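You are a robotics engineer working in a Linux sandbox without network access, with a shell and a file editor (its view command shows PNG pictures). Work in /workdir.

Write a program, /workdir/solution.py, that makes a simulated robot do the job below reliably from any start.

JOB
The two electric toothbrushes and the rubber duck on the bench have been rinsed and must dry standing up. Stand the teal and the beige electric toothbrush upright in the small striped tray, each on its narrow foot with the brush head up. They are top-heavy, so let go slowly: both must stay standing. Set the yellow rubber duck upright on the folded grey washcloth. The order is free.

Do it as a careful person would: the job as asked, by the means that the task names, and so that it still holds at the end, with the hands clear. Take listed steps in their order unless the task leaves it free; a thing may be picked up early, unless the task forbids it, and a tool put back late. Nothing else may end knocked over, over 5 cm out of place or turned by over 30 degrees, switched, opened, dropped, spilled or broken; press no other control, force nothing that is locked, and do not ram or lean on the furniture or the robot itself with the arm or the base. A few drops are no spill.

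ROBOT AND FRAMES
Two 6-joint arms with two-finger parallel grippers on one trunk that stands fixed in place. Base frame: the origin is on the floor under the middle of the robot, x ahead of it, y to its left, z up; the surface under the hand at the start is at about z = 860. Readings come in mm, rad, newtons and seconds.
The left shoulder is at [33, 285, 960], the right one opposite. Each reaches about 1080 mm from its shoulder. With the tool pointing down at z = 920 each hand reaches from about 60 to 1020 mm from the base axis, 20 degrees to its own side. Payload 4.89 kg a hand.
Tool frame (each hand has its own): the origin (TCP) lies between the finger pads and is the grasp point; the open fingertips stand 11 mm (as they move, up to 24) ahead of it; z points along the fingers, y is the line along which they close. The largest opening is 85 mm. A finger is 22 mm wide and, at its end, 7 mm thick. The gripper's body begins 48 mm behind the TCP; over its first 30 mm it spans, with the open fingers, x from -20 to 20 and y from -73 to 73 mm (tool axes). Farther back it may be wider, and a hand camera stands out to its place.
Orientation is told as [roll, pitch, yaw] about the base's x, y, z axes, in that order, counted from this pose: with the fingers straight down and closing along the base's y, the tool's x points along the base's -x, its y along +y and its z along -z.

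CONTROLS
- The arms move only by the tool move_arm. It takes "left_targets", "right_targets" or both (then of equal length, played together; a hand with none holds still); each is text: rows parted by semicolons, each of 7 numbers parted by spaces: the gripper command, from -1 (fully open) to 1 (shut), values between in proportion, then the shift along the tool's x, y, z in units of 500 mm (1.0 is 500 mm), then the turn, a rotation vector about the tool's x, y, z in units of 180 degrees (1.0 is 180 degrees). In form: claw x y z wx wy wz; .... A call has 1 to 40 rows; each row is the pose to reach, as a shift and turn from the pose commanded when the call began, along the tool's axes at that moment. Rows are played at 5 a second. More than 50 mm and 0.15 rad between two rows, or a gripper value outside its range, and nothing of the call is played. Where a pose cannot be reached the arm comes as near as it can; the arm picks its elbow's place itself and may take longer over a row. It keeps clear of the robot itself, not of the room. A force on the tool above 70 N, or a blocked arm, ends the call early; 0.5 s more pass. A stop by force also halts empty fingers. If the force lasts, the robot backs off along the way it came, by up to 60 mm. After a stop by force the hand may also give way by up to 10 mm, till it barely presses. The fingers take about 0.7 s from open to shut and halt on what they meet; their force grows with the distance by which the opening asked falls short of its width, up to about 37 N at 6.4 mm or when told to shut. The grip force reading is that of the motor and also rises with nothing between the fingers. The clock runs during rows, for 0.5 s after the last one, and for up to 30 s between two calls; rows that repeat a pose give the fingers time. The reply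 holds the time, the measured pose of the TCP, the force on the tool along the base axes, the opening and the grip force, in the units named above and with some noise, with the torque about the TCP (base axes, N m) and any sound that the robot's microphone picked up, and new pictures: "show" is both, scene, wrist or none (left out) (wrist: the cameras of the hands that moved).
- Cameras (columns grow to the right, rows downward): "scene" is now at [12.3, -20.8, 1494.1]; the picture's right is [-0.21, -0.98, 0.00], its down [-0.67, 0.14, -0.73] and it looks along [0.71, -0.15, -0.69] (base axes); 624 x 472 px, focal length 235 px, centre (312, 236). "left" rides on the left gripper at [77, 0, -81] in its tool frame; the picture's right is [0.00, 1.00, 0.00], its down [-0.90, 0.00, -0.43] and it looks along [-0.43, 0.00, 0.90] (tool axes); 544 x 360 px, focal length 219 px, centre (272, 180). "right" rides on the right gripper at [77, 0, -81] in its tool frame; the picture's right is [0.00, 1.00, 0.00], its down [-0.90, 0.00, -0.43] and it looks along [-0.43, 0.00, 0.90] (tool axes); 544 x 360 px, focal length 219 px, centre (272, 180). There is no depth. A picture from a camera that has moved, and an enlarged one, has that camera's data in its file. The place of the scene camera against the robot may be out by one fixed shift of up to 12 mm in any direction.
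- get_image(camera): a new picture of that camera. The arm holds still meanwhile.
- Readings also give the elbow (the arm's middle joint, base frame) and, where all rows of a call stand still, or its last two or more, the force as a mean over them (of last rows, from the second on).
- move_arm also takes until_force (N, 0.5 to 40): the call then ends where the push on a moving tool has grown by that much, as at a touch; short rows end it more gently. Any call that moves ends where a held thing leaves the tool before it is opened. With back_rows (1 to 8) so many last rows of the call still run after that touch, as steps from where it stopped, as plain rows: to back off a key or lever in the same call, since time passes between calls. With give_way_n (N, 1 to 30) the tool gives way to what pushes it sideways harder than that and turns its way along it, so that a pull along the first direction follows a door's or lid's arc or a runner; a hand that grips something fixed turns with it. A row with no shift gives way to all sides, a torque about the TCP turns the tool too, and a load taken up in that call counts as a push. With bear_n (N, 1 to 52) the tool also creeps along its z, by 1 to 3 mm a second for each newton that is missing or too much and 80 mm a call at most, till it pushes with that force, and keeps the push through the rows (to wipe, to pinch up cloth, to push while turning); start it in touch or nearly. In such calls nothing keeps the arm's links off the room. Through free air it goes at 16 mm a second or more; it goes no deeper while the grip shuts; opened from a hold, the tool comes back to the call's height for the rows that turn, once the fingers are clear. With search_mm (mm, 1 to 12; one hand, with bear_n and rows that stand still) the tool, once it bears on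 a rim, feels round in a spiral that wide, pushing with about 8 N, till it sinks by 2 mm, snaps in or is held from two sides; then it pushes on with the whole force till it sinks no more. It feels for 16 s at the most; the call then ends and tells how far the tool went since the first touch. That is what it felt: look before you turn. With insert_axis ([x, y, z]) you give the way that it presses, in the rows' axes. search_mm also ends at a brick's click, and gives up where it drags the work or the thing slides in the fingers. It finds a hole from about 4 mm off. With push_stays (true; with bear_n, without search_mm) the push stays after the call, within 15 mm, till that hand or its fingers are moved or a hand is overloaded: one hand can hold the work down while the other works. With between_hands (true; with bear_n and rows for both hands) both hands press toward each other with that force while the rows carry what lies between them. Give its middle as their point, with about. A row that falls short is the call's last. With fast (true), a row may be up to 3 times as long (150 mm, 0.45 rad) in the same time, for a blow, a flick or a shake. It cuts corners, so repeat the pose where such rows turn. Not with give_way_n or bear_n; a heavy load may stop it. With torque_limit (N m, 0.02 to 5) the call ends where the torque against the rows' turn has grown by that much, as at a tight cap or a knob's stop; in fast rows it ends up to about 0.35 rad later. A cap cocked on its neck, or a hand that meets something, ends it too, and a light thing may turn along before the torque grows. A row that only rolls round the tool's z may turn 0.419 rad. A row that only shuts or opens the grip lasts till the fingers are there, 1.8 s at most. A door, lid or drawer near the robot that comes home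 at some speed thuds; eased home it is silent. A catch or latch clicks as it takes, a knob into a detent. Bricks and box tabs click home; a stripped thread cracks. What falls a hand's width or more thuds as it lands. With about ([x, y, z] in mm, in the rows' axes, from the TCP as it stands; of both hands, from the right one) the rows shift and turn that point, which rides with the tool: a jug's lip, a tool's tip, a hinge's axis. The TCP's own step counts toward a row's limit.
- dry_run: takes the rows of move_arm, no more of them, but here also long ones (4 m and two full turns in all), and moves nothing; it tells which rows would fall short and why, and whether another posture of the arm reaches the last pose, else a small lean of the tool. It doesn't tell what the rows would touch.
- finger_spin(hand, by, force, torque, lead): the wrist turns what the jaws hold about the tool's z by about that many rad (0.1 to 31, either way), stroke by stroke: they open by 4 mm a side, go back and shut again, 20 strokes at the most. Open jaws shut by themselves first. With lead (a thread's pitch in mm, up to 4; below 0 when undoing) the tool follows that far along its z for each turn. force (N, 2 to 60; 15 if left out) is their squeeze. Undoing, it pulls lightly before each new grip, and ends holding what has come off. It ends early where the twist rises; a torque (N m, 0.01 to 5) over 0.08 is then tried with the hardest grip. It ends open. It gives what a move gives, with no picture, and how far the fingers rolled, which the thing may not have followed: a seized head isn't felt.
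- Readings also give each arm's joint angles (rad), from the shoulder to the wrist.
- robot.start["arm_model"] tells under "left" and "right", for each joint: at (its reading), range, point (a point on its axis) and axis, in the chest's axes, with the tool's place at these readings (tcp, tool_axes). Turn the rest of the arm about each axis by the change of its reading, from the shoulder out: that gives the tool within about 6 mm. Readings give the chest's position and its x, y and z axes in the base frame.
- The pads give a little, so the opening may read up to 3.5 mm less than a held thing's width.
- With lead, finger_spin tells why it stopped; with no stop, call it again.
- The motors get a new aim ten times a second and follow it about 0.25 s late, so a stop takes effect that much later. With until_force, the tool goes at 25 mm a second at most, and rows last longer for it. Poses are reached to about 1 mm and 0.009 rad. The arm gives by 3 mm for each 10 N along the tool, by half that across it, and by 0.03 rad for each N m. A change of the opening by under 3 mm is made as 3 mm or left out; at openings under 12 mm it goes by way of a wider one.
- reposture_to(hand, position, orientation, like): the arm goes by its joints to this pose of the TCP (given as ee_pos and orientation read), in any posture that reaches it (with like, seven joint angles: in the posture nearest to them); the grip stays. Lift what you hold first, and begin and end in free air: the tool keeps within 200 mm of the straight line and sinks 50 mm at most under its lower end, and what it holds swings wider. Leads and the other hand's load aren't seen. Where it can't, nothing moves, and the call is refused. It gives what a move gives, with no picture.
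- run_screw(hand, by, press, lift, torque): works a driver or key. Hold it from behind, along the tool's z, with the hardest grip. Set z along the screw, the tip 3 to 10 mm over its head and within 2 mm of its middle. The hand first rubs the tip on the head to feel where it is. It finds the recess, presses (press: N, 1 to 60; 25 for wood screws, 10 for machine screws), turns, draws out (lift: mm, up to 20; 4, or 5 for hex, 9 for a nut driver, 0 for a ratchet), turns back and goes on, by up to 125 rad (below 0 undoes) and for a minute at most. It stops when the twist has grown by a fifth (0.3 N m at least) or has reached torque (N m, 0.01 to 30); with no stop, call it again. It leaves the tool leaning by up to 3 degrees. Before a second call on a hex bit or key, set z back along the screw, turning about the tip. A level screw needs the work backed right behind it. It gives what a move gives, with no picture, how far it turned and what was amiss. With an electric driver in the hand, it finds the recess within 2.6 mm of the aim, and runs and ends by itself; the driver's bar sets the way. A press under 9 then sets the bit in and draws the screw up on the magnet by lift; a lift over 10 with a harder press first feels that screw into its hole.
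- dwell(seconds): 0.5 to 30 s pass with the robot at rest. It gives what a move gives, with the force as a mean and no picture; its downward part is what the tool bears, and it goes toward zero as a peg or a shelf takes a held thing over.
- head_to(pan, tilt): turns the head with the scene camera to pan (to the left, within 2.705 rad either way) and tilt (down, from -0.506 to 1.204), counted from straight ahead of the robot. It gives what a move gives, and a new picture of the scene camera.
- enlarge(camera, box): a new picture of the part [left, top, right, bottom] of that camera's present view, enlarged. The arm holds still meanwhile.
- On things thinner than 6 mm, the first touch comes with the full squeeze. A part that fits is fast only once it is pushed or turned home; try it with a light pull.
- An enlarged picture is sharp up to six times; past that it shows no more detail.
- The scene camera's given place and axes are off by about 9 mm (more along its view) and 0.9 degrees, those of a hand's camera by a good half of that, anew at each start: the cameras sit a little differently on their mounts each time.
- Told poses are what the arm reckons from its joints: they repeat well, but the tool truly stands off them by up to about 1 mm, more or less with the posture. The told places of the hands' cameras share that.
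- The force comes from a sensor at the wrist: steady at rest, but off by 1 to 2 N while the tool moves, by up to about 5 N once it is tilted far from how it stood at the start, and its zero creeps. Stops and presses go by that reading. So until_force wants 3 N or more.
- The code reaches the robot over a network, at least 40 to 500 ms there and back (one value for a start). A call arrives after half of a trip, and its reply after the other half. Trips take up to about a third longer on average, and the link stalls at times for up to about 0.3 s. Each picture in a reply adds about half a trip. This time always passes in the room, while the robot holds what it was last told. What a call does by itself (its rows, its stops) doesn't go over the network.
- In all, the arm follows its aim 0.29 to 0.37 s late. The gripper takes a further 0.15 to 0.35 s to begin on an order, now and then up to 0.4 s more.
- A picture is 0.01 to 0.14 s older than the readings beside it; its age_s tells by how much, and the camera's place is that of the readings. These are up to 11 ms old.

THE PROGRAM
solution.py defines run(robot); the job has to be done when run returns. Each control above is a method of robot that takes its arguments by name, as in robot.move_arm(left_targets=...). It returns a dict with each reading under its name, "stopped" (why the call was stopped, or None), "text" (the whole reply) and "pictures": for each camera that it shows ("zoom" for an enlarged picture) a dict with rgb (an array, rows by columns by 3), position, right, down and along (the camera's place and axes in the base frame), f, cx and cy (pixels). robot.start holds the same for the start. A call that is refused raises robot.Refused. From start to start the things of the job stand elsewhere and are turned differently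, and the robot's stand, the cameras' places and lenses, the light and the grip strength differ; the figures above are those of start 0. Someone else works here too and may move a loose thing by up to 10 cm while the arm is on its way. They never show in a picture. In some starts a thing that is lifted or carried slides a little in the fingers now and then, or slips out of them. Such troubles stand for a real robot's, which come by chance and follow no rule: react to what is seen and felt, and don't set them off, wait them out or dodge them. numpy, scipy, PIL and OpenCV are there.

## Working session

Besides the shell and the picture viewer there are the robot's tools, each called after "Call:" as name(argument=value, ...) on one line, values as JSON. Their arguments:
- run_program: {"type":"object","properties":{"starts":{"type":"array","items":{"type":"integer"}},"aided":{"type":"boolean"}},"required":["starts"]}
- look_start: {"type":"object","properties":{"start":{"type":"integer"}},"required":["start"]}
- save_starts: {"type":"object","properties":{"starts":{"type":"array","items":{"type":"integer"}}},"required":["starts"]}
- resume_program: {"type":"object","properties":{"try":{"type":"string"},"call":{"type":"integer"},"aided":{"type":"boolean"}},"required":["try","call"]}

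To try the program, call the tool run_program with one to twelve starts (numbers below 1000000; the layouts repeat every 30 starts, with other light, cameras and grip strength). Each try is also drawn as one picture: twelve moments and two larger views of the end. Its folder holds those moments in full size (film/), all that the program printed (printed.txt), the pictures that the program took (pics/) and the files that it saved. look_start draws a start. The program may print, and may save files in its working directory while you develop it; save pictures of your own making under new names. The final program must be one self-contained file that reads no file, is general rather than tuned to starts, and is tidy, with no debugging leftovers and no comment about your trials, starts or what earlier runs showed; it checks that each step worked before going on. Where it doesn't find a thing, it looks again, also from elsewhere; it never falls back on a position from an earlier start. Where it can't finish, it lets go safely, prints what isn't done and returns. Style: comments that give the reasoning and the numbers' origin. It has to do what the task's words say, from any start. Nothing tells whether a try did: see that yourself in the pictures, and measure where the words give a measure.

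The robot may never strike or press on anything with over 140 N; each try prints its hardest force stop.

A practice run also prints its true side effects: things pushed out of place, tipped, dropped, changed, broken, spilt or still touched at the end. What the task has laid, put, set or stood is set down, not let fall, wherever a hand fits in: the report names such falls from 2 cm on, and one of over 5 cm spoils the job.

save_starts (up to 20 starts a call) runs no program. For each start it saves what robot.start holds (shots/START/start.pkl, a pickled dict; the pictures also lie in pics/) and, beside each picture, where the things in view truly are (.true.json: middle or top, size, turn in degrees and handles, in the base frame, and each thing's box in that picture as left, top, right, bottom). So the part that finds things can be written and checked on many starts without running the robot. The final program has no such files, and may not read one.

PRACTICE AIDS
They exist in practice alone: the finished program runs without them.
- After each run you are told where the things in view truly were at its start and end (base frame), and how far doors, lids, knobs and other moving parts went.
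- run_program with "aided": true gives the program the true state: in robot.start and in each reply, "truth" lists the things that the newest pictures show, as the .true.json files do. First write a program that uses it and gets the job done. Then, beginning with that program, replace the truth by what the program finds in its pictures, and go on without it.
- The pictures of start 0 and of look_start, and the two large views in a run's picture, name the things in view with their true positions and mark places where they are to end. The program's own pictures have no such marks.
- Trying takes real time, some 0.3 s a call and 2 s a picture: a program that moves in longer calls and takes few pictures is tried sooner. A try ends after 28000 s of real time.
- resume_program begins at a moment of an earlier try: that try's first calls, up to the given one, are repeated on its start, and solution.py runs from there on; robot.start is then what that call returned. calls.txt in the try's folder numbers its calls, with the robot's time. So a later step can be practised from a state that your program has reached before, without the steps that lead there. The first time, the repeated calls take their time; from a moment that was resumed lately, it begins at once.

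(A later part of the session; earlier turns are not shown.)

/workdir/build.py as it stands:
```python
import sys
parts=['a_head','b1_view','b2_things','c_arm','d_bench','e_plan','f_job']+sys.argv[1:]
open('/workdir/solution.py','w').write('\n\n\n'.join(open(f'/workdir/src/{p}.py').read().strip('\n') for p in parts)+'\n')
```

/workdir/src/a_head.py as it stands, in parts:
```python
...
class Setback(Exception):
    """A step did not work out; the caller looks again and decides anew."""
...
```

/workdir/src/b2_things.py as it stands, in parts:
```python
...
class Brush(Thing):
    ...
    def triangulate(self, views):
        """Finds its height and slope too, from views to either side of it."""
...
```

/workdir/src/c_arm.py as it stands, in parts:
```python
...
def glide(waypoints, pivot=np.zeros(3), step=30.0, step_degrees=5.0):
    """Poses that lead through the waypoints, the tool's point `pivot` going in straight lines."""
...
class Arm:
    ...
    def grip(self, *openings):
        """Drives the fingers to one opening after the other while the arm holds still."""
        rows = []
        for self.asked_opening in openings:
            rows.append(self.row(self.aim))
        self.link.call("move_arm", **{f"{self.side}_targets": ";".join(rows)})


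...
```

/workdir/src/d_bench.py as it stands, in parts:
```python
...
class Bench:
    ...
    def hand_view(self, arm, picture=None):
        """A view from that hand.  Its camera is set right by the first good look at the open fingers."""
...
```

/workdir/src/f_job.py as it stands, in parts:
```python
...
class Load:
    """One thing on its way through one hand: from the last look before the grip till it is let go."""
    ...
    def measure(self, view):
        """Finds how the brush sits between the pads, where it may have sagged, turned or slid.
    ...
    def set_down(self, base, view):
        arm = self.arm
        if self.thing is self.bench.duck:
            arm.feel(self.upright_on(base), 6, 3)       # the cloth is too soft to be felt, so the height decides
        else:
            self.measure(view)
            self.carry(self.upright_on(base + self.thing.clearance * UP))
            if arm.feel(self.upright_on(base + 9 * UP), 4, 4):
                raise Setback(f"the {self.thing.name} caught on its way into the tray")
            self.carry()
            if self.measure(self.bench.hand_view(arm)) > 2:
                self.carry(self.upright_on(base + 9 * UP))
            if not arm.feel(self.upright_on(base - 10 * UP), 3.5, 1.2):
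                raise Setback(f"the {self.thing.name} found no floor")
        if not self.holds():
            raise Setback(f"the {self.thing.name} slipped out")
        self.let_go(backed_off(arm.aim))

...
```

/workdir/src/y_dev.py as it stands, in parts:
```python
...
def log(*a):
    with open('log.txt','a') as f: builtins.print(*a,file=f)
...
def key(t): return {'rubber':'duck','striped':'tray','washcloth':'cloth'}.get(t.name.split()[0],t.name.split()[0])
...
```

Call:
run_program(starts=[36,38,4,5,7,11], aided=true)

```text
start 36: the program ran to its end; ended at 176 s after 123 calls; force stops 0; side effects: none; picture: runs/010_start36/film.png
truly, at the start (base frame, mm): electric toothbrush middle [804.0, -80.0, 877.0], turned 90.0 degrees; trinket tray top [613.0, -43.0, 864.0], turned -90.0 degrees; electric toothbrush middle [761.0, 235.0, 877.0], turned 90.0 degrees; rubber duck middle [646.0, -232.0, 898.0], turned 82.0 degrees; folded washcloth middle [733.0, -437.0, 870.0], turned 82.0 degrees; striped tray middle [613.0, -43.0, 875.0], turned -90.0 degrees; makeup brush middle [845.0, 241.0, 866.0], turned 88.0 degrees; rechargeable battery middle [855.0, 80.0, 867.0], turned 110.0 degrees; toothbrush head middle [872.0, 235.0, 880.0], turned 90.0 degrees
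truly, at the end (base frame, mm): electric toothbrush middle [591.0, -82.0, 939.0], turned 131.0 degrees; trinket tray top [613.0, -43.0, 864.0], turned -90.0 degrees; electric toothbrush middle [630.0, -3.0, 939.0], turned 50.0 degrees; rubber duck middle [735.0, -441.0, 919.0], turned 82.0 degrees; folded washcloth middle [733.0, -437.0, 870.0], turned 82.0 degrees
truly, parts that move: nails drawer slides from 0 (shut) to 285 (open) mm: 0 at the start, 0 to 0 on the way, 0 at the end; dental drawer slides from 0 (shut) to 285 (open) mm: 0 at the start, 0 to 0 on the way, 0 at the end; uv start key slides from 0 (shut) to 2 (open) mm: -0 at the start, -0 to -0 on the way, -0 at the end; nail lamp key slides from 0 (shut) to 2 (open) mm: -0 at the start, -0 to -0 on the way, -0 at the end; toothbrush power key slides from 0 (shut) to 2 (open) mm: 0.2 at the start, -0 to 0.2 on the way, -0 at the end; sunday lid turns from 0 (shut) to 120 (open) degrees: -0 at the start, -0 to -0 on the way, -0 at the end; saturday lid turns from 0 (shut) to 120 (open) degrees: -0 at the start, -0 to -0 on the way, -0 at the end; friday lid turns from 0 (shut) to 120 (open) degrees: -0 at the start, -0 to -0 on the way, -0 at the end

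start 38: the program ran to its end; ended at 182 s after 122 calls; force stops 0; side effects: none; picture: runs/010_start38/film.png
truly, at the start (base frame, mm): electric toothbrush middle [804.0, 20.0, 877.0], turned 90.0 degrees; trinket tray top [622.0, 182.0, 864.0], turned -159.0 degrees; electric toothbrush middle [761.0, 335.0, 877.0], turned 90.0 degrees; rubber duck middle [632.0, 9.0, 898.0], turned -53.0 degrees; folded washcloth middle [614.0, -138.0, 870.0], turned -37.0 degrees; striped tray middle [622.0, 182.0, 875.0], turned -159.0 degrees; makeup brush middle [845.0, 341.0, 866.0], turned 88.0 degrees; toothbrush head middle [872.0, 335.0, 880.0], turned 90.0 degrees; rechargeable battery middle [855.0, 180.0, 867.0], turned 110.0 degrees; makeup brush middle [895.0, 341.0, 866.0], turned 93.0 degrees; rechargeable battery middle [900.0, 180.0, 867.0], turned 100.0 degrees; fizzy tablet middle [895.0, 470.0, 863.0], turned 90.0 degrees; press-on nail stand middle [855.0, -250.0, 872.0], turned 90.0 degrees
truly, at the end (base frame, mm): electric toothbrush middle [599.0, 150.0, 939.0], turned 98.0 degrees; trinket tray top [622.0, 183.0, 864.0], turned -159.0 degrees; electric toothbrush middle [647.0, 214.0, 939.0], turned 45.0 degrees; rubber duck middle [606.0, -136.0, 919.0], turned -52.0 degrees; folded washcloth middle [614.0, -138.0, 870.0], turned -37.0 degrees
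truly, parts that move: nails drawer slides from 0 (shut) to 285 (open) mm: 0 at the start, 0 to 0 on the way, 0 at the end; toothbrush power key slides from 0 (shut) to 2 (open) mm: -0 at the start, -0 to 0.2 on the way, -0 at the end; sunday lid turns from 0 (shut) to 120 (open) degrees: -0 at the start, -0 to -0 on the way, -0 at the end; saturday lid turns from 0 (shut) to 120 (open) degrees: -0 at the start, -0 to -0 on the way, -0 at the end; friday lid turns from 0 (shut) to 120 (open) degrees: -0 at the start, -0 to -0 on the way, -0 at the end; thursday lid turns from 0 (shut) to 120 (open) degrees: -0 at the start, -0 to -0 on the way, -0 at the end; wednesday lid turns from 0 (shut) to 120 (open) degrees: -0 at the start, -0 to -0 on the way, -0 at the end; tuesday lid turns from 0 (shut) to 120 (open) degrees: -0 at the start, -0 to -0 on the way, -0 at the end
Setback: stopped in row 5 (left hand): the held thing left the tool.

start 4: the program ran to its end; ended at 297 s after 163 calls; force stops 0; side effects: none; picture: runs/010_start4/film.png
truly, at the start (base frame, mm): electric toothbrush middle [754.0, -80.0, 877.0], turned 90.0 degrees; trinket tray top [608.0, 20.0, 864.0], turned -85.0 degrees; electric toothbrush middle [711.0, 235.0, 877.0], turned 90.0 degrees; rubber duck middle [573.0, -128.0, 898.0], turned -20.0 degrees; folded washcloth middle [664.0, -416.0, 870.0], turned -106.0 degrees; striped tray middle [608.0, 20.0, 875.0], turned -85.0 degrees; makeup brush middle [795.0, 241.0, 866.0], turned 88.0 degrees; rechargeable battery middle [805.0, 80.0, 867.0], turned 110.0 degrees; toothbrush head middle [822.0, 235.0, 880.0], turned 90.0 degrees; rechargeable battery middle [850.0, 80.0, 867.0], turned 100.0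 degrees; makeup brush middle [845.0, 241.0, 866.0], turned 93.0 degrees; gel brush middle [805.0, -188.0, 865.0], turned 96.0 degrees; press-on nail stand middle [805.0, -350.0, 872.0], turned 90.0 degrees
truly, at the end (base frame, mm): electric toothbrush middle [590.0, -17.0, 939.0], turned 127.0 degrees; trinket tray top [608.0, 20.0, 864.0], turned -85.0 degrees; electric toothbrush middle [624.0, 57.0, 939.0], turned 48.0 degrees; rubber duck middle [615.0, -387.0, 919.0], turned -17.0 degrees; folded washcloth middle [620.0, -389.0, 870.0], turned -106.0 degrees
truly, parts that move: nails drawer slides from 0 (shut) to 285 (open) mm: 0 at the start, 0 to 0 on the way, 0 at the end; dental drawer slides from 0 (shut) to 285 (open) mm: 0 at the start, 0 to 0 on the way, 0 at the end; nail lamp key slides from 0 (shut) to 2 (open) mm: -0 at the start, -0 to -0 on the way, -0 at the end; toothbrush power key slides from 0 (shut) to 2 (open) mm: 0.2 at the start, -0 to 0.2 on the way, -0 at the end; sunday lid turns from 0 (shut) to 120 (open) degrees: -0 at the start, -0 to -0 on the way, -0 at the end; saturday lid turns from 0 (shut) to 120 (open) degrees: -0 at the start, -0 to -0 on the way, -0 at the end; friday lid turns from 0 (shut) to 120 (open) degrees: -0 at the start, -0 to -0 on the way, -0 at the end; thursday lid turns from 0 (shut) to 120 (open) degrees: -0 at the start, -0 to -0 on the way, -0 at the end
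Setback: the beige toothbrush slipped out.
Setback: stopped in row 3 (right hand): the held thing left the tool.
Setback: the beige toothbrush did not stay standing.

start 5: the program ran to its end; ended at 177 s after 122 calls; force stops 0; side effects: none; picture: runs/010_start5/film.png
truly, at the start (base frame, mm): electric toothbrush middle [754.0, -30.0, 877.0], turned 90.0 degrees; trinket tray top [585.0, 87.0, 864.0], turned 166.0 degrees; electric toothbrush middle [711.0, 285.0, 877.0], turned 90.0 degrees; rubber duck middle [557.0, -127.0, 898.0], turned 162.0 degrees; folded washcloth middle [558.0, -398.0, 870.0], turned -141.0 degrees; press-on nail stand middle [805.0, -300.0, 872.0], turned 90.0 degrees; gel brush middle [805.0, -138.0, 865.0], turned 96.0 degrees; striped tray middle [585.0, 87.0, 875.0], turned 166.0 degrees; press-on nail stand middle [885.0, -300.0, 872.0], turned 90.0 degrees; gel polish pot middle [895.0, -180.0, 869.0], turned 90.0 degrees; toothbrush middle [805.0, -500.0, 868.0], turned 92.0 degrees; toothbrush head middle [866.0, -30.0, 880.0], turned 90.0 degrees; makeup brush middle [795.0, 291.0, 866.0], turned 88.0 degrees; toothbrush head middle [822.0, 285.0, 880.0], turned 90.0 degrees; comb middle [860.0, -500.0, 862.0], turned 92.0 degrees; rechargeable battery middle [805.0, 130.0, 867.0], turned 110.0 degrees
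truly, at the end (base frame, mm): electric toothbrush middle [612.0, 58.0, 939.0], turned 131.0 degrees; trinket tray top [585.0, 87.0, 864.0], turned 166.0 degrees; electric toothbrush middle [555.0, 118.0, 939.0], turned 50.0 degrees; rubber duck middle [559.0, -395.0, 919.0], turned 161.0 degrees; folded washcloth middle [558.0, -398.0, 870.0], turned -141.0 degrees
truly, parts that move: nails drawer slides from 0 (shut) to 285 (open) mm: 0 at the start, 0 to 0 on the way, 0 at the end; dental drawer slides from 0 (shut) to 285 (open) mm: 0 at the start, 0 to 0 on the way, 0 at the end; nail lamp key slides from 0 (shut) to 2 (open) mm: -0 at the start, -0 to -0 on the way, -0 at the end; toothbrush power key slides from 0 (shut) to 2 (open) mm: 0.2 at the start, -0 to 0.2 on the way, -0 at the end; sunday lid turns from 0 (shut) to 120 (open) degrees: -0 at the start, -0 to -0 on the way, -0 at the end; saturday lid turns from 0 (shut) to 120 (open) degrees: -0 at the start, -0 to -0 on the way, -0 at the end; friday lid turns from 0 (shut) to 120 (open) degrees: -0 at the start, -0 to -0 on the way, -0 at the end; thursday lid turns from 0 (shut) to 120 (open) degrees: -0 at the start, -0 to -0 on the way, -0 at the end

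start 7: the program ran to its end; ended at 273 s after 145 calls; force stops 0; side effects: none; picture: runs/010_start7/film.png
truly, at the start (base frame, mm): electric toothbrush middle [704.0, 20.0, 877.0], turned 90.0 degrees; trinket tray top [588.0, 172.0, 864.0], turned 123.0 degrees; electric toothbrush middle [661.0, 335.0, 877.0], turned 90.0 degrees; rubber duck middle [549.0, -73.0, 898.0], turned -52.0 degrees; folded washcloth middle [622.0, -442.0, 870.0], turned 47.0 degrees; striped tray middle [588.0, 172.0, 875.0], turned 123.0 degrees; rechargeable battery middle [755.0, 180.0, 867.0], turned 110.0 degrees; toothbrush head middle [772.0, 335.0, 880.0], turned 90.0 degrees; rechargeable battery middle [800.0, 180.0, 867.0], turned 100.0 degrees; makeup brush middle [745.0, 341.0, 866.0], turned 88.0 degrees; makeup brush middle [795.0, 341.0, 866.0], turned 93.0 degrees; rechargeable battery middle [845.0, 180.0, 867.0], turned 90.0 degrees; press-on nail stand middle [755.0, -250.0, 872.0], turned 90.0 degrees; toothbrush head middle [816.0, 20.0, 880.0], turned 90.0 degrees; gel brush middle [755.0, -88.0, 865.0], turned 96.0 degrees; dosing cup middle [875.0, 370.0, 888.0], turned 90.0 degrees
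truly, at the end (base frame, mm): electric toothbrush middle [585.0, 134.0, 939.0], turned 26.0 degrees; trinket tray top [588.0, 172.0, 864.0], turned 123.0 degrees; electric toothbrush middle [585.0, 215.0, 939.0], turned -112.0 degrees; rubber duck middle [626.0, -443.0, 919.0], turned -2.0 degrees; folded washcloth middle [622.0, -442.0, 870.0], turned 47.0 degrees; toothbrush head middle [585.0, 215.0, 1050.0], turned -112.0 degrees
truly, parts that move: nails drawer slides from 0 (shut) to 285 (open) mm: 0 at the start, 0 to 0 on the way, 0 at the end; dental drawer slides from 0 (shut) to 285 (open) mm: 0 at the start, 0 to 0 on the way, 0 at the end; uv start key slides from 0 (shut) to 2 (open) mm: -0 at the start, -0 to -0 on the way, -0 at the end; sunday lid turns from 0 (shut) to 120 (open) degrees: -0 at the start, -0 to -0 on the way, -0 at the end; saturday lid turns from 0 (shut) to 120 (open) degrees: -0 at the start, -0 to -0 on the way, -0 at the end; friday lid turns from 0 (shut) to 120 (open) degrees: -0 at the start, -0 to -0 on the way, -0 at the end; thursday lid turns from 0 (shut) to 120 (open) degrees: -0 at the start, -0 to -0 on the way, -0 at the end; wednesday lid turns from 0 (shut) to 120 (open) degrees: -0 at the start, -0 to -0 on the way, -0 at the end
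Setback: stopped in row 3 (right hand): the held thing left the tool.
Setback: the teal toothbrush did not stay standing.

start 11: the program ran to its end; ended at 196 s after 139 calls; force stops 0; side effects: none; picture: runs/010_start11/film.png
truly, at the start (base frame, mm): electric toothbrush middle [754.0, -30.0, 877.0], turned 90.0 degrees; trinket tray top [578.0, 20.0, 864.0], turned -96.0 degrees; electric toothbrush middle [711.0, 285.0, 877.0], turned 90.0 degrees; rubber duck middle [584.0, -155.0, 898.0], turned -167.0 degrees; folded washcloth middle [614.0, -348.0, 870.0], turned 68.0 degrees; striped tray middle [578.0, 20.0, 875.0], turned -96.0 degrees; makeup brush middle [795.0, 291.0, 866.0], turned 88.0 degrees; rechargeable battery middle [805.0, 130.0, 867.0], turned 110.0 degrees; toothbrush head middle [822.0, 285.0, 880.0], turned 90.0 degrees; press-on nail stand middle [805.0, -300.0, 872.0], turned 90.0 degrees; rechargeable battery middle [850.0, 130.0, 867.0], turned 100.0 degrees; makeup brush middle [845.0, 291.0, 866.0], turned 93.0 degrees; gel brush middle [805.0, -138.0, 865.0], turned 96.0 degrees; rechargeable battery middle [895.0, 130.0, 867.0], turned 90.0 degrees
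truly, at the end (base frame, mm): electric toothbrush middle [592.0, -17.0, 939.0], turned 125.0 degrees; trinket tray top [578.0, 20.0, 864.0], turned -96.0 degrees; electric toothbrush middle [559.0, 59.0, 939.0], turned 51.0 degrees; rubber duck middle [620.0, -351.0, 919.0], turned -167.0 degrees; folded washcloth middle [614.0, -348.0, 870.0], turned 68.0 degrees
truly, parts that move: nails drawer slides from 0 (shut) to 285 (open) mm: 0 at the start, 0 to 0 on the way, 0 at the end; dental drawer slides from 0 (shut) to 285 (open) mm: 0 at the start, 0 to 0 on the way, 0 at the end; nail lamp key slides from 0 (shut) to 2 (open) mm: -0 at the start, -0 to -0 on the way, -0 at the end; brush washer switch turns from -8 (shut) to 8 (open) degrees: -8 at the start, -8 to -8 on the way, -8 at the end; toothbrush power key slides from 0 (shut) to 2 (open) mm: -0 at the start, -0 to 0.2 on the way, -0 at the end; sunday lid turns from 0 (shut) to 120 (open) degrees: -0 at the start, -0 to -0 on the way, -0 at the end; saturday lid turns from 0 (shut) to 120 (open) degrees: -0 at the start, -0 to -0 on the way, -0 at the end; friday lid turns from 0 (shut) to 120 (open) degrees: -0 at the start, -0 to -0 on the way, -0 at the end
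Setback: stopped in row 3 (right hand): the held thing left the tool.
```

```bash
cd /workdir && grep -H LEAN runs/010*/log.txt; grep -h -E "triang|gauge" runs/010*/log.txt | cut -c1-80; cut -c1-170 runs/010_start4/log.txt | grep -v survey; cut -c1-170 runs/010_start7/log.txt | tail -22
```

```text
runs/010_start11/log.txt:LEAN 7 true 6 -> 0
runs/010_start11/log.txt:LEAN 10 true 9 -> 0
runs/010_start36/log.txt:LEAN -4 true 4 -> 0
runs/010_start36/log.txt:LEAN -7 true 4 -> 0
runs/010_start38/log.txt:LEAN -8.5 true 9 -> 0
runs/010_start38/log.txt:LEAN -4 true 8 -> 0
runs/010_start4/log.txt:LEAN 12 true 14 -> 75
runs/010_start4/log.txt:LEAN 8.5 true 8 -> 0
runs/010_start5/log.txt:LEAN 7 true 7 -> 0
runs/010_start5/log.txt:LEAN 8.5 true 6 -> 0
runs/010_start7/log.txt:LEAN -4 true 4 -> 0
runs/010_start7/log.txt:LEAN -10 true 13 -> 47
33 B.triangulate 0.0s beige [ 1 -0 -1] 2.6 z 876
33 J.gauge 0.2s beige [ 2 -0 -0] 0.3 z 876
49 J.gauge 0.0s beige [-3 -0 2] 2.5 z 876
71 J.gauge 0.0s beige [-3 -0 4] 2.5 z 876
108 B.triangulate 0.0s teal [-3 -1 1] 0.6 z 878
108 J.gauge 0.2s teal [-3 -2 -0] 0.3 z 876
33 B.triangulate 0.0s beige [-1 1 -0] 1.5 z 877
33 J.gauge 0.2s beige [-1 1 -0] 0.1 z 876
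55 J.gauge 0.0s beige [-2 0 -0] 0.3 z 876
92 B.triangulate 0.0s teal [ 0 -0 0] 0.9 z 877
92 J.gauge 0.2s teal [ 0 -1 -0] 0.3 z 876
33 B.triangulate 0.0s beige [ 1 -0 0] 0.6 z 877
33 J.gauge 0.2s beige [ 1 -1 -0] 0.2 z 876
53 B.triangulate 0.0s beige [ 1 -1 -1] 2.2 z 873
53 J.gauge 0.2s beige [0 1 2] 2.5 z 876
90 B.triangulate 0.0s teal [ 0 -0 -1] 1.2 z 876
90 J.gauge 0.2s teal [ 1 -0 -0] 0.2 z 876
32 J.gauge 0.0s beige [ 1 -2 -0] 0.1 z 876
48 J.gauge 0.0s beige [ 1 -2 -0] 0.2 z 876
64 J.gauge 0.0s beige [ 1 -2 -0] 0.5 z 876
101 B.triangulate 0.1s beige [ 0 -0 0] 0.6 z 897
101 J.gauge 0.2s beige [ 0 -0 0] 0.6 z 897
138 B.triangulate 0.0s teal [0 0 0] 0.5 z 877
138 J.gauge 0.2s teal [-0 0 -0] 0.2 z 876
30 J.gauge 0.1s beige [ 3 1 -0] 0.6 z 876
52 J.gauge 0.0s beige [ 1 1 -0] 0.4 z 876
90 B.triangulate 0.0s teal [-2 -1 0] 1.1 z 877
90 J.gauge 0.2s teal [-3 -2 -0] 0.1 z 876
45 J.gauge 0.0s beige [-1 1 -0] 0.1 z 876
82 B.triangulate 0.0s teal [-0 1 -0] 0.6 z 877
82 J.gauge 0.2s teal [-1 1 -0] 0.3 z 876
120 B.triangulate 0.0s teal [-1 0 -0] 0.5 z 899
120 J.gauge 0.2s teal [-1 0 -0] 0.5 z 899
start duck [-1 -3 -0] 4 | beige [ 5 -5 -0] 2.1 | teal [ 3 1 -0] 1.7 | tray [-1 1 0] 1 | cloth [ 2 -3 0] 1 ['left', 'right']
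7 J.look_down_on 0.1s duck [-0 -2 -0] 4 | beige [ 5 -4 -0] 1.7 | teal [ 6 -7 -0] 2.9 | tray [ 1 -6 0] -1 | cloth [ 0 -1 0] 0 missing []
14 L.take 0.1s right cost 12 lean 90 open 85.0 opening 68.0
16 J.still_there 0.0s cloth [-3 5 0] 0 False
18 J.still_there 0.0s cloth [-2 3 0] 2 True
20 J.still_there 0.0s cloth [-2 2 0] 2 True
23 L.let_go 0.0s [ 617.4 -386.7  882.5] heading -17
25 J.confirm 0.1s duck [2 0 1] -1
31 J.look_down_on 0.1s duck [-2 -3 -0] -1 | beige [ 2 -3 -0] 1.7 | teal [ 6 -7 -0] 2.9 | tray [ 4 -5 0] 0 | cloth [-4 2 0] -2 missing []
32 J.gauge 0.0s beige [ 1 -2 -0] 0.1 z 876
32 P.relay 0.3s right cost 15 lean -0 open 60 [-40. -20.   0.] 0
   # 39 heard: click, click
   # 40 heard: click
# 41 Setback: the beige toothbrush slipped out.
47 J.look_down_on 0.1s duck [-2 -3 -0] -2 | beige [ 1 -2 -0] 1.5 | teal [ 6 -7 -0] 2.9 | tray [ 4 -4 0] 0 | cloth [-4 1 0] -2 missing []
48 J.gauge 0.0s beige [ 1 -2 -0] 0.2 z 876
48 P.relay 0.4s right cost 15 lean 0 open 60 [-40. -20.   0.] -1
   # 55 STOP stopped in row 3 (right hand): the held thing left the tool; the commanded pose is now the
   # 55 heard: click, click
# 57 Setback: stopped in row 3 (right hand): the held thing left the tool.
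63 J.look_down_on 0.1s duck [-3 -3 -0] -4 | beige [ 1 -2 -0] 1.6 | teal [ 6 -7 -0] 2.9 | tray [ 4 -4 0] 0 | cloth [-5 1 0] -1 missing []
64 J.gauge 0.0s beige [ 1 -2 -0] 0.5 z 876
71 L.take 0.1s right cost 39 lean 30 open 60 opening 27.5
73 J.still_there 0.0s tray [ 3 -1 0] -0 True
75 J.still_there 0.0s tray [ 2 -2 0] -1 True
76 L.measure 0.1s beige [-1 -1 0] 1.0 change 0.9
80 L.measure 0.1s beige [-1 -1 0] 0.8 change 0.9
   # 81 STOP stopped in row 11 (right hand): the force on the tool changed by as much as was asked; the
   # 84 STOP stopped in row 8 (right hand): the force on the tool changed by as much as was asked; the 
   # 86 heard: click, click
87 L.let_go 0.0s [593.6 -16.2 866.9] heading 40
LEAN 12 true 14 -> 75
# 91 Setback: the beige toothbrush did not stay standing.
97 J.look_down_on 0.2s duck [-3 -3 -0] -4 | beige [ 6 -6 -20] 15.0 | teal [ 2 1 -0] 1.7 | tray [-1 -0 0] 0 | cloth [12 -2 0] 5 missing []
101 B.triangulate 0.1s beige [ 0 -0 0] 0.6 z 897
101 J.gauge 0.2s beige [ 0 -0 0] 0.6 z 897
108 L.take 0.1s left cost 28 lean 40 open 60 opening 27.2
110 J.still_there 0.0s tray [-3 1 0] 0 True
112 J.still_there 0.0s tray [-3 1 0] 0 True
113 L.measure 0.1s beige [-2 2 0] 0.3 change 3.7
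117 L.measure 0.1s beige [-1 1 1] 0.6 change 0.7
   # 118 STOP stopped in row 11 (left hand): the force on the tool changed by as much as was asked; the 
   # 121 STOP stopped in row 9 (left hand): the force on the tool changed by as much as was asked; the c
124 L.let_go 0.0s [588.9 -14.7 866.9] heading -40
LEAN 8.5 true 8 -> 0
128 J.confirm 0.0s beige [-1 2 3] 0.0
134 J.look_down_on 0.1s duck [-3 -3 -0] -4 | beige [-1 2 3] 0.0 | teal [ 1 0 -0] 1.7 | tray [-1 2 0] 1 | cloth [12 -2 0] 5 missing []
138 B.triangulate 0.0s teal [0 0 0] 0.5 z 877
138 J.gauge 0.2s teal [-0 0 -0] 0.2 z 876
145 L.take 0.1s left cost 14 lean 40 open 60 opening 27.2
147 J.still_there 0.0s tray [-1 3 0] 1 True
149 J.still_there 0.1s tray [-1 1 0] 1 True
150 L.measure 0.1s teal [-1 1 0] 0.7 change 0.8
154 L.measure 0.1s teal [0 0 0] 0.6 change 1.1
   # 155 STOP stopped in row 11 (left hand): the force on the tool changed by as much as was asked; the 
157 L.let_go 0.0s [623.5  57.7 864.1] heading -40
159 J.confirm 0.1s teal [-0 0 0] 0.5
END t 295.1 {'beige': (array([590., -17., 939.]), 0), 'teal': (array([624.,  57., 939.]), 0), 'tray': (array([608.,  20., 875.]), 0), 'duck': (array([ 615., -387.,  919.]
93 J.still_there 0.0s tray [-1 3 0] -1 True
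94 L.measure 0.1s teal [-0 0 -0] 0.5 change 0.9
98 L.measure 0.1s teal [ 1 -1 -1] 3.3 change 3.8
   # 100 STOP stopped in row 11 (left hand): the force on the tool changed by as much as was asked; the 
   # 103 STOP stopped in row 8 (left hand): the force on the tool changed by as much as was asked; the c
106 L.let_go 0.0s [585.5 215.3 865.9] heading -40
LEAN -10 true 13 -> 47
# 110 Setback: the teal toothbrush did not stay standing.
114 B.survey 0.9s duck [ 0 -1 -0] 0 | beige [-1 1 0] 0.0 | teal [ 18 19 -22] 16.1 | tray [-1 3 0] -1 | cloth [ 4 -2 0] -0
116 J.look_down_on 0.1s duck [ 0 -1 -0] 0 | beige [-1 4 0] 0.5 | teal [ 1 -3 -22] 12.5 | tray [-1 3 0] -0 | cloth [ 4 -2 0] -0 missing []
120 B.triangulate 0.0s teal [-1 0 -0] 0.5 z 899
120 J.gauge 0.2s teal [-1 0 -0] 0.5 z 899
127 L.take 0.1s left cost 19 lean 40 open 60 opening 26.8
129 J.still_there 0.1s tray [-3 5 0] -1 True
131 J.still_there 0.0s tray [-2 4 0] -1 True
132 L.measure 0.1s teal [ 1 -0 -1] 0.4 change 0.4
136 L.measure 0.2s teal [ 1 -1 -1] 2.0 change 1.9
   # 137 STOP stopped in row 12 (left hand): the force on the tool changed by as much as was asked; the 
139 L.let_go 0.0s [584.4 216.  863.3] heading -40
141 J.confirm 0.0s teal [ 0 0 -1] 0.9
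145 B.survey 0.2s duck [ 0 -1 -0] 0 | beige [-1 4 0] 0.0 | teal [ 3 5 -1] 0.9 | tray [-2 4 0] -1 | cloth [ 4 -2 0] -0
END t 271.4 {'beige': (array([585., 134., 939.]), 0), 'teal': (array([585., 215., 939.]), 0), 'tray': (array([588., 172., 875.]), 0), 'duck': (array([ 626., -443.,  919.]
```

```bash
cd /workdir
python3 - <<'EOF'
def sub(path, old, new):
    s=open(path).read(); assert s.count(old)==1,(path,old[:50],s.count(old)); open(path,'w').write(s.replace(old,new))
sub('/workdir/src/f_job.py','if self.measure(self.bench.hand_view(arm)) > 2:','if self.measure(self.bench.hand_view(arm)) > 5:')
EOF
cat > src/z_drop.py <<'EOF'
def prelude(job,spy):
    import random
    rnd=random.Random(int(spy.start['left_ee_pos'][0]*10))
    plan={'duck':(2,rnd.uniform(.1,.6)),'beige':(rnd.choice((1,2)),rnd.uniform(.5,1)),'teal':(2,rnd.uniform(.3,1))}
    count={}
    old=Load.carry
    def carry(self,*w,step=25):
        k=key(self.thing)
        if sys._getframe(1).f_code.co_name=='deliver':
            count[k]=count.get(k,0)+1
            if count[k]==plan[k][0]:
                arm=self.arm; ps=glide([arm.aim,*w],self.held[0],5); n=max(1,int(len(ps)*plan[k][1]))
                old(self,ps[n-1]); arm.grip(85,85,85,85,85,85,85,85,85,85); arm.asked_opening=85; spy.get_image(camera='scene')
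                log('DROP',k,plan[k],spy.W.get(k)); raise Setback('staged drop '+k)
        old(self,*w,step=step)
    Load.carry=carry
EOF
python3 build.py y_dev z_drop
```

```text
(no output)
```

Call:
run_program(starts=[12,13,14,15,17,18], aided=true)

```text
start 12: the program ran to its end; ended at 340 s after 186 calls; force stops 0; side effects: sonic brush was dropped, not set down; picture: runs/011_start12/film.png
truly, at the start (base frame, mm): electric toothbrush middle [704.0, 20.0, 877.0], turned 90.0 degrees; trinket tray top [610.0, 183.0, 864.0], turned -56.0 degrees; electric toothbrush middle [661.0, 335.0, 877.0], turned 90.0 degrees; rubber duck middle [616.0, -95.0, 898.0], turned -17.0 degrees; folded washcloth middle [571.0, -287.0, 870.0], turned -172.0 degrees; striped tray middle [610.0, 183.0, 875.0], turned -56.0 degrees; toothbrush head middle [772.0, 335.0, 880.0], turned 90.0 degrees; makeup brush middle [745.0, 341.0, 866.0], turned 88.0 degrees; rechargeable battery middle [755.0, 180.0, 867.0], turned 110.0 degrees; press-on nail stand middle [755.0, -250.0, 872.0], turned 90.0 degrees; makeup brush middle [795.0, 341.0, 866.0], turned 93.0 degrees; rechargeable battery middle [800.0, 180.0, 867.0], turned 100.0 degrees; gel brush middle [755.0, -88.0, 865.0], turned 96.0 degrees; rechargeable battery middle [845.0, 180.0, 867.0], turned 90.0 degrees; press-on nail stand middle [835.0, -250.0, 872.0], turned 90.0 degrees; gel polish pot middle [845.0, -130.0, 869.0], turned 90.0 degrees
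truly, at the end (base frame, mm): electric toothbrush middle [606.0, 140.0, 939.0], turned -29.0 degrees; trinket tray top [611.0, 183.0, 864.0], turned -57.0 degrees; electric toothbrush middle [632.0, 169.0, 894.0], turned 77.0 degrees; rubber duck middle [559.0, -299.0, 919.0], turned -9.0 degrees; folded washcloth middle [571.0, -288.0, 870.0], turned -172.0 degrees
truly, parts that move: nails drawer slides from 0 (shut) to 285 (open) mm: 0 at the start, 0 to 0 on the way, 0 at the end; dental drawer slides from 0 (shut) to 285 (open) mm: 0 at the start, 0 to 0 on the way, 0 at the end; toothbrush power key slides from 0 (shut) to 2 (open) mm: -0 at the start, -0 to 0.2 on the way, -0 at the end; sunday lid turns from 0 (shut) to 120 (open) degrees: -0 at the start, -0 to -0 on the way, -0 at the end; saturday lid turns from 0 (shut) to 120 (open) degrees: -0 at the start, -0 to -0 on the way, -0 at the end; friday lid turns from 0 (shut) to 120 (open) degrees: -0 at the start, -0 to -0 on the way, -0 at the end; thursday lid turns from 0 (shut) to 120 (open) degrees: -0 at the start, -0 to -0 on the way, -0 at the end; wednesday lid turns from 0 (shut) to 120 (open) degrees: -0 at the start, -0 to -0 on the way, -0 at the end
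Setback: staged drop duck.
Setback: staged drop beige.
Setback: staged drop teal.
Setback: there is no room to take the teal toothbrush.
Setback: there is no room to take the teal toothbrush.
Setback: there is no room to take the teal toothbrush.
Setback: there is no room to take the teal toothbrush.
Setback: there is no room to take the teal toothbrush.
Setback: there is no room to take the teal toothbrush.
Not done: the teal toothbrush does not stand on the striped tray.

start 13: the program ran to its end; ended at 260 s after 142 calls; force stops 0; side effects: none; picture: runs/011_start13/film.png
truly, at the start (base frame, mm): electric toothbrush middle [704.0, -30.0, 877.0], turned 90.0 degrees; trinket tray top [555.0, 138.0, 864.0], turned 68.0 degrees; electric toothbrush middle [661.0, 285.0, 877.0], turned 90.0 degrees; rubber duck middle [644.0, -141.0, 898.0], turned -16.0 degrees; folded washcloth middle [634.0, -293.0, 870.0], turned 19.0 degrees; toothbrush head middle [772.0, 285.0, 880.0], turned 90.0 degrees; makeup brush middle [745.0, 292.0, 866.0], turned 88.0 degrees; makeup brush middle [795.0, 292.0, 866.0], turned 93.0 degrees; press-on nail stand middle [755.0, -300.0, 872.0], turned 90.0 degrees; fizzy tablet middle [795.0, 420.0, 863.0], turned 90.0 degrees; striped tray middle [555.0, 138.0, 875.0], turned 68.0 degrees; rechargeable battery middle [755.0, 131.0, 867.0], turned 110.0 degrees; dosing cup middle [875.0, 320.0, 888.0], turned 90.0 degrees; fizzy tablet middle [795.0, 460.0, 863.0], turned 90.0 degrees; fizzy tablet middle [835.0, 420.0, 863.0], turned 90.0 degrees; rechargeable battery middle [800.0, 131.0, 867.0], turned 100.0 degrees
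truly, at the end (base frame, mm): electric toothbrush middle [562.0, 98.0, 939.0], turned 66.0 degrees; trinket tray top [555.0, 138.0, 864.0], turned 68.0 degrees; electric toothbrush middle [547.0, 176.0, 939.0], turned 14.0 degrees; rubber duck middle [632.0, -296.0, 919.0], turned -92.0 degrees; folded washcloth middle [634.0, -294.0, 870.0], turned 19.0 degrees
truly, parts that move: nail lamp key slides from 0 (shut) to 2 (open) mm: -0 at the start, -0 to -0 on the way, -0 at the end; nails drawer slides from 0 (shut) to 285 (open) mm: 0 at the start, 0 to 0 on the way, 0 at the end; toothbrush power key slides from 0 (shut) to 2 (open) mm: 0.1 at the start, -0 to 0.2 on the way, -0 at the end; dental drawer slides from 0 (shut) to 285 (open) mm: 0 at the start, 0 to 0 on the way, 0 at the end; uv start key slides from 0 (shut) to 2 (open) mm: -0 at the start, -0 to -0 on the way, -0 at the end; sunday lid turns from 0 (shut) to 120 (open) degrees: -0 at the start, -0 to -0 on the way, -0 at the end; saturday lid turns from 0 (shut) to 120 (open) degrees: -0 at the start, -0 to -0 on the way, -0 at the end; friday lid turns from 0 (shut) to 120 (open) degrees: -0 at the start, -0 to -0 on the way, -0 at the end
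Setback: staged drop duck.
Setback: staged drop beige.
Setback: staged drop teal.

start 14: the program ran to its end; ended at 628 s after 377 calls; force stops 0; side effects: sonic brush on the floor; sonic brush/cap on the floor; sonic brush was dropped, not set down; picture: runs/011_start14/film.png
truly, at the start (base frame, mm): electric toothbrush middle [754.0, 20.0, 877.0], turned 90.0 degrees; trinket tray top [571.0, 142.0, 864.0], turned -143.0 degrees; electric toothbrush middle [711.0, 335.0, 877.0], turned 90.0 degrees; rubber duck middle [560.0, -24.0, 898.0], turned -57.0 degrees; folded washcloth middle [683.0, -288.0, 870.0], turned 152.0 degrees; striped tray middle [571.0, 142.0, 875.0], turned -143.0 degrees; rechargeable battery middle [805.0, 180.0, 867.0], turned 110.0 degrees; makeup brush middle [795.0, 341.0, 866.0], turned 88.0 degrees; toothbrush head middle [822.0, 335.0, 880.0], turned 90.0 degrees; rechargeable battery middle [850.0, 180.0, 867.0], turned 100.0 degrees; press-on nail stand middle [805.0, -250.0, 872.0], turned 90.0 degrees; gel brush middle [805.0, -88.0, 865.0], turned 96.0 degrees; makeup brush middle [845.0, 341.0, 866.0], turned 93.0 degrees; rechargeable battery middle [895.0, 180.0, 867.0], turned 90.0 degrees
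truly, at the end (base frame, mm): electric toothbrush middle [449.0, -316.0, 14.0], turned 17.0 degrees; trinket tray top [569.0, 140.0, 864.0], turned -144.0 degrees; electric toothbrush middle [587.0, 177.0, 939.0], turned 41.0 degrees; rubber duck middle [607.0, -244.0, 898.0], turned -5.0 degrees; folded washcloth middle [684.0, -289.0, 870.0], turned 152.0 degrees
truly, parts that move: nails drawer slides from 0 (shut) to 285 (open) mm: 0 at the start, 0 to 0 on the way, 0 at the end; nail lamp key slides from 0 (shut) to 2 (open) mm: -0 at the start, -0 to -0 on the way, -0 at the end; dental drawer slides from 0 (shut) to 285 (open) mm: 0 at the start, 0 to 0 on the way, 0 at the end; uv start key slides from 0 (shut) to 2 (open) mm: -0 at the start, -0 to -0 on the way, -0 at the end; ultrasonic start key slides from 0 (shut) to 2 (open) mm: -0 at the start, -0 to -0 on the way, -0 at the end; sunday lid turns from 0 (shut) to 120 (open) degrees: -0 at the start, -0 to -0 on the way, -0 at the end; saturday lid turns from 0 (shut) to 120 (open) degrees: -0 at the start, -0 to -0 on the way, -0 at the end; friday lid turns from 0 (shut) to 120 (open) degrees: -0 at the start, -0 to -0 on the way, -0 at the end
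Setback: the washcloth is out of sight.
Setback: staged drop duck.
Setback: stopped in row 6 (right hand): the held thing left the tool.
Setback: the washcloth is out of sight.
Setback: stopped in row 3 (right hand): the held thing left the tool.
Setback: staged drop beige.
Setback: the beige toothbrush is nowhere to be seen.
Setback: staged drop teal.
Setback: the washcloth is out of sight.
Setback: the washcloth is out of sight.
Setback: the washcloth is out of sight.
Setback: the beige toothbrush is nowhere to be seen.
Setback: the beige toothbrush is nowhere to be seen.
Setback: the beige toothbrush is nowhere to be seen.
Not done: the rubber duck does not stand on the washcloth.
Not done: the beige toothbrush does not stand on the striped tray.

start 15: the program ran to its end; ended at 454 s after 289 calls; force stops 0; side effects: none; picture: runs/011_start15/film.png
truly, at the start (base frame, mm): electric toothbrush middle [754.0, -30.0, 877.0], turned 90.0 degrees; trinket tray top [627.0, 86.0, 864.0], turned 3.0 degrees; electric toothbrush middle [711.0, 285.0, 877.0], turned 90.0 degrees; rubber duck middle [681.0, -118.0, 898.0], turned -137.0 degrees; folded washcloth middle [710.0, -351.0, 870.0], turned -173.0 degrees; press-on nail stand middle [805.0, -300.0, 872.0], turned 90.0 degrees; striped tray middle [627.0, 86.0, 875.0], turned 3.0 degrees; gel brush middle [805.0, -138.0, 865.0], turned 96.0 degrees; makeup brush middle [795.0, 291.0, 866.0], turned 88.0 degrees; toothbrush head middle [822.0, 285.0, 880.0], turned 90.0 degrees; rechargeable battery middle [805.0, 130.0, 867.0], turned 110.0 degrees; toothbrush middle [805.0, -500.0, 868.0], turned 92.0 degrees; press-on nail stand middle [885.0, -300.0, 872.0], turned 90.0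 degrees; makeup brush middle [845.0, 291.0, 866.0], turned 93.0 degrees; rechargeable battery middle [850.0, 130.0, 867.0], turned 100.0 degrees; gel polish pot middle [895.0, -180.0, 869.0], turned 90.0 degrees
truly, at the end (base frame, mm): electric toothbrush middle [625.0, 142.0, 939.0], turned 120.0 degrees; trinket tray top [597.0, 116.0, 864.0], turned 12.0 degrees; electric toothbrush middle [606.0, 112.0, 891.0], turned -58.0 degrees; rubber duck middle [706.0, -350.0, 919.0], turned -136.0 degrees; folded washcloth middle [710.0, -351.0, 870.0], turned -173.0 degrees
truly, parts that move: nail lamp key slides from 0 (shut) to 2 (open) mm: -0 at the start, -0 to -0 on the way, -0 at the end; nails drawer slides from 0 (shut) to 285 (open) mm: 0 at the start, 0 to 0 on the way, 0 at the end; dental drawer slides from 0 (shut) to 285 (open) mm: 0 at the start, 0 to 0 on the way, 0 at the end; uv start key slides from 0 (shut) to 2 (open) mm: -0 at the start, -0 to -0 on the way, -0 at the end; toothbrush power key slides from 0 (shut) to 2 (open) mm: 0.2 at the start, -0 to 0.2 on the way, -0 at the end; sunday lid turns from 0 (shut) to 120 (open) degrees: -0 at the start, -0 to -0 on the way, -0 at the end; saturday lid turns from 0 (shut) to 120 (open) degrees: -0 at the start, -0 to -0 on the way, -0 at the end; friday lid turns from 0 (shut) to 120 (open) degrees: -0 at the start, -0 to -0 on the way, -0 at the end
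Setback: staged drop duck.
Setback: stopped in row 3 (right hand): the held thing left the tool.
Setback: staged drop beige.
Setback: stopped in row 3 (left hand): the held thing left the tool.
Setback: stopped in row 11 (left hand): the held thing left the tool.
Setback: staged drop teal.
Setback: stopped in row 26 (right hand): the held thing left the tool.
Setback: stopped in row 8 (right hand): the held thing left the tool.
Setback: there is no room to take the teal toothbrush.
Setback: there is no room to take the teal toothbrush.
Setback: there is no room to take the teal toothbrush.
Not done: the teal toothbrush does not stand on the striped tray.

start 17: the program ran to its end; ended at 398 s after 155 calls; force stops 0; side effects: none; picture: runs/011_start17/film.png
truly, at the start (base frame, mm): electric toothbrush middle [704.0, -30.0, 877.0], turned 90.0 degrees; trinket tray top [550.0, 34.0, 864.0], turned 177.0 degrees; electric toothbrush middle [661.0, 285.0, 877.0], turned 90.0 degrees; rubber duck middle [494.0, -190.0, 898.0], turned 2.0 degrees; folded washcloth middle [552.0, -441.0, 870.0], turned -78.0 degrees; press-on nail stand middle [755.0, -300.0, 872.0], turned 90.0 degrees; press-on nail stand middle [835.0, -300.0, 872.0], turned 90.0 degrees; striped tray middle [550.0, 34.0, 875.0], turned 177.0 degrees; gel brush middle [755.0, -137.0, 865.0], turned 96.0 degrees; toothbrush middle [755.0, -500.0, 868.0], turned 92.0 degrees; gel polish pot middle [845.0, -180.0, 869.0], turned 90.0 degrees; comb middle [810.0, -500.0, 862.0], turned 92.0 degrees; emery board middle [860.0, -500.0, 862.0], turned 92.0 degrees; toothbrush head middle [816.0, -30.0, 880.0], turned 90.0 degrees; rechargeable battery middle [755.0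, 131.0, 867.0], turned 110.0 degrees; nail lamp key middle [1025.0, -250.0, 977.0], slid to -0.0 (shut 0.0, open 2.0)
truly, at the end (base frame, mm): electric toothbrush middle [581.0, 7.0, 939.0], turned 129.0 degrees; trinket tray top [550.0, 35.0, 864.0], turned 177.0 degrees; electric toothbrush middle [514.0, 9.0, 898.0], turned 169.0 degrees; rubber duck middle [548.0, -439.0, 919.0], turned -1.0 degrees; folded washcloth middle [552.0, -440.0, 870.0], turned -78.0 degrees
truly, parts that move: nail lamp key slides from 0 (shut) to 2 (open) mm: -0 at the start, -0 to -0 on the way, -0 at the end; nails drawer slides from 0 (shut) to 285 (open) mm: 0 at the start, 0 to 0 on the way, 0 at the end; dental drawer slides from 0 (shut) to 285 (open) mm: 0 at the start, 0 to 0 on the way, 0 at the end; uv start key slides from 0 (shut) to 2 (open) mm: -0 at the start, -0 to -0 on the way, -0 at the end; toothbrush power key slides from 0 (shut) to 2 (open) mm: -0 at the start, -0 to -0 on the way, -0 at the end; sunday lid turns from 0 (shut) to 120 (open) degrees: -0 at the start, -0 to -0 on the way, -0 at the end; saturday lid turns from 0 (shut) to 120 (open) degrees: -0 at the start, -0 to -0 on the way, -0 at the end; friday lid turns from 0 (shut) to 120 (open) degrees: -0 at the start, -0 to -0 on the way, -0 at the end
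Setback: staged drop duck.
Setback: staged drop beige.
Setback: staged drop teal.
Setback: there is no room to take the teal toothbrush.
Setback: there is no room to take the teal toothbrush.
Setback: there is no room to take the teal toothbrush.
Setback: there is no room to take the teal toothbrush.
Setback: there is no room to take the teal toothbrush.
Setback: there is no room to take the teal toothbrush.
Not done: the teal toothbrush does not stand on the striped tray.

start 18: the program ran to its end; ended at 503 s after 230 calls; force stops 0; side effects: sonic brush was dropped, not set down; picture: runs/011_start18/film.png
truly, at the start (base frame, mm): electric toothbrush middle [754.0, -30.0, 877.0], turned 90.0 degrees; trinket tray top [590.0, 110.0, 864.0], turned -161.0 degrees; electric toothbrush middle [711.0, 285.0, 877.0], turned 90.0 degrees; rubber duck middle [560.0, -57.0, 898.0], turned -7.0 degrees; folded washcloth middle [554.0, -493.0, 870.0], turned 158.0 degrees; striped tray middle [590.0, 110.0, 875.0], turned -161.0 degrees; press-on nail stand middle [805.0, -300.0, 872.0], turned 90.0 degrees; toothbrush middle [805.0, -500.0, 868.0], turned 92.0 degrees; gel brush middle [805.0, -137.0, 865.0], turned 96.0 degrees; press-on nail stand middle [885.0, -300.0, 872.0], turned 90.0 degrees; rechargeable battery middle [805.0, 131.0, 867.0], turned 110.0 degrees; makeup brush middle [795.0, 292.0, 866.0], turned 88.0 degrees; comb middle [860.0, -500.0, 862.0], turned 92.0 degrees; toothbrush head middle [822.0, 285.0, 880.0], turned 90.0 degrees; gel polish pot middle [895.0, -180.0, 869.0], turned 90.0 degrees; rechargeable battery middle [850.0, 131.0, 867.0], turned 100.0 degrees
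truly, at the end (base frame, mm): electric toothbrush middle [559.0, 84.0, 939.0], turned 173.0 degrees; trinket tray top [588.0, 112.0, 864.0], turned -162.0 degrees; electric toothbrush middle [560.0, 16.0, 873.0], turned 119.0 degrees; rubber duck middle [552.0, -489.0, 919.0], turned -5.0 degrees; folded washcloth middle [554.0, -493.0, 870.0], turned 158.0 degrees
truly, parts that move: nails drawer slides from 0 (shut) to 285 (open) mm: 0 at the start, 0 to 0 on the way, 0 at the end; toothbrush power key slides from 0 (shut) to 2 (open) mm: 0.2 at the start, -0 to 0.2 on the way, -0 at the end; dental drawer slides from 0 (shut) to 285 (open) mm: 0 at the start, 0 to 0 on the way, 0 at the end; nail lamp key slides from 0 (shut) to 2 (open) mm: -0 at the start, -0 to -0 on the way, -0 at the end; brush washer switch turns from -8 (shut) to 8 (open) degrees: -8 at the start, -8 to -8 on the way, -8 at the end; sunday lid turns from 0 (shut) to 120 (open) degrees: -0 at the start, -0 to -0 on the way, -0 at the end; saturday lid turns from 0 (shut) to 120 (open) degrees: -0 at the start, -0 to -0 on the way, -0 at the end; friday lid turns from 0 (shut) to 120 (open) degrees: -0 at the start, -0 to -0 on the way, -0 at the end
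Setback: staged drop duck.
Setback: staged drop beige.
Setback: staged drop teal.
Setback: the fingers met something beside the teal toothbrush.
Setback: the fingers met something beside the teal toothbrush.
Setback: the fingers met something beside the teal toothbrush.
Setback: the fingers met something beside the teal toothbrush.
Setback: the fingers met something beside the teal toothbrush.
Setback: the fingers met something beside the teal toothbrush.
Not done: the teal toothbrush does not stand on the striped tray.
```

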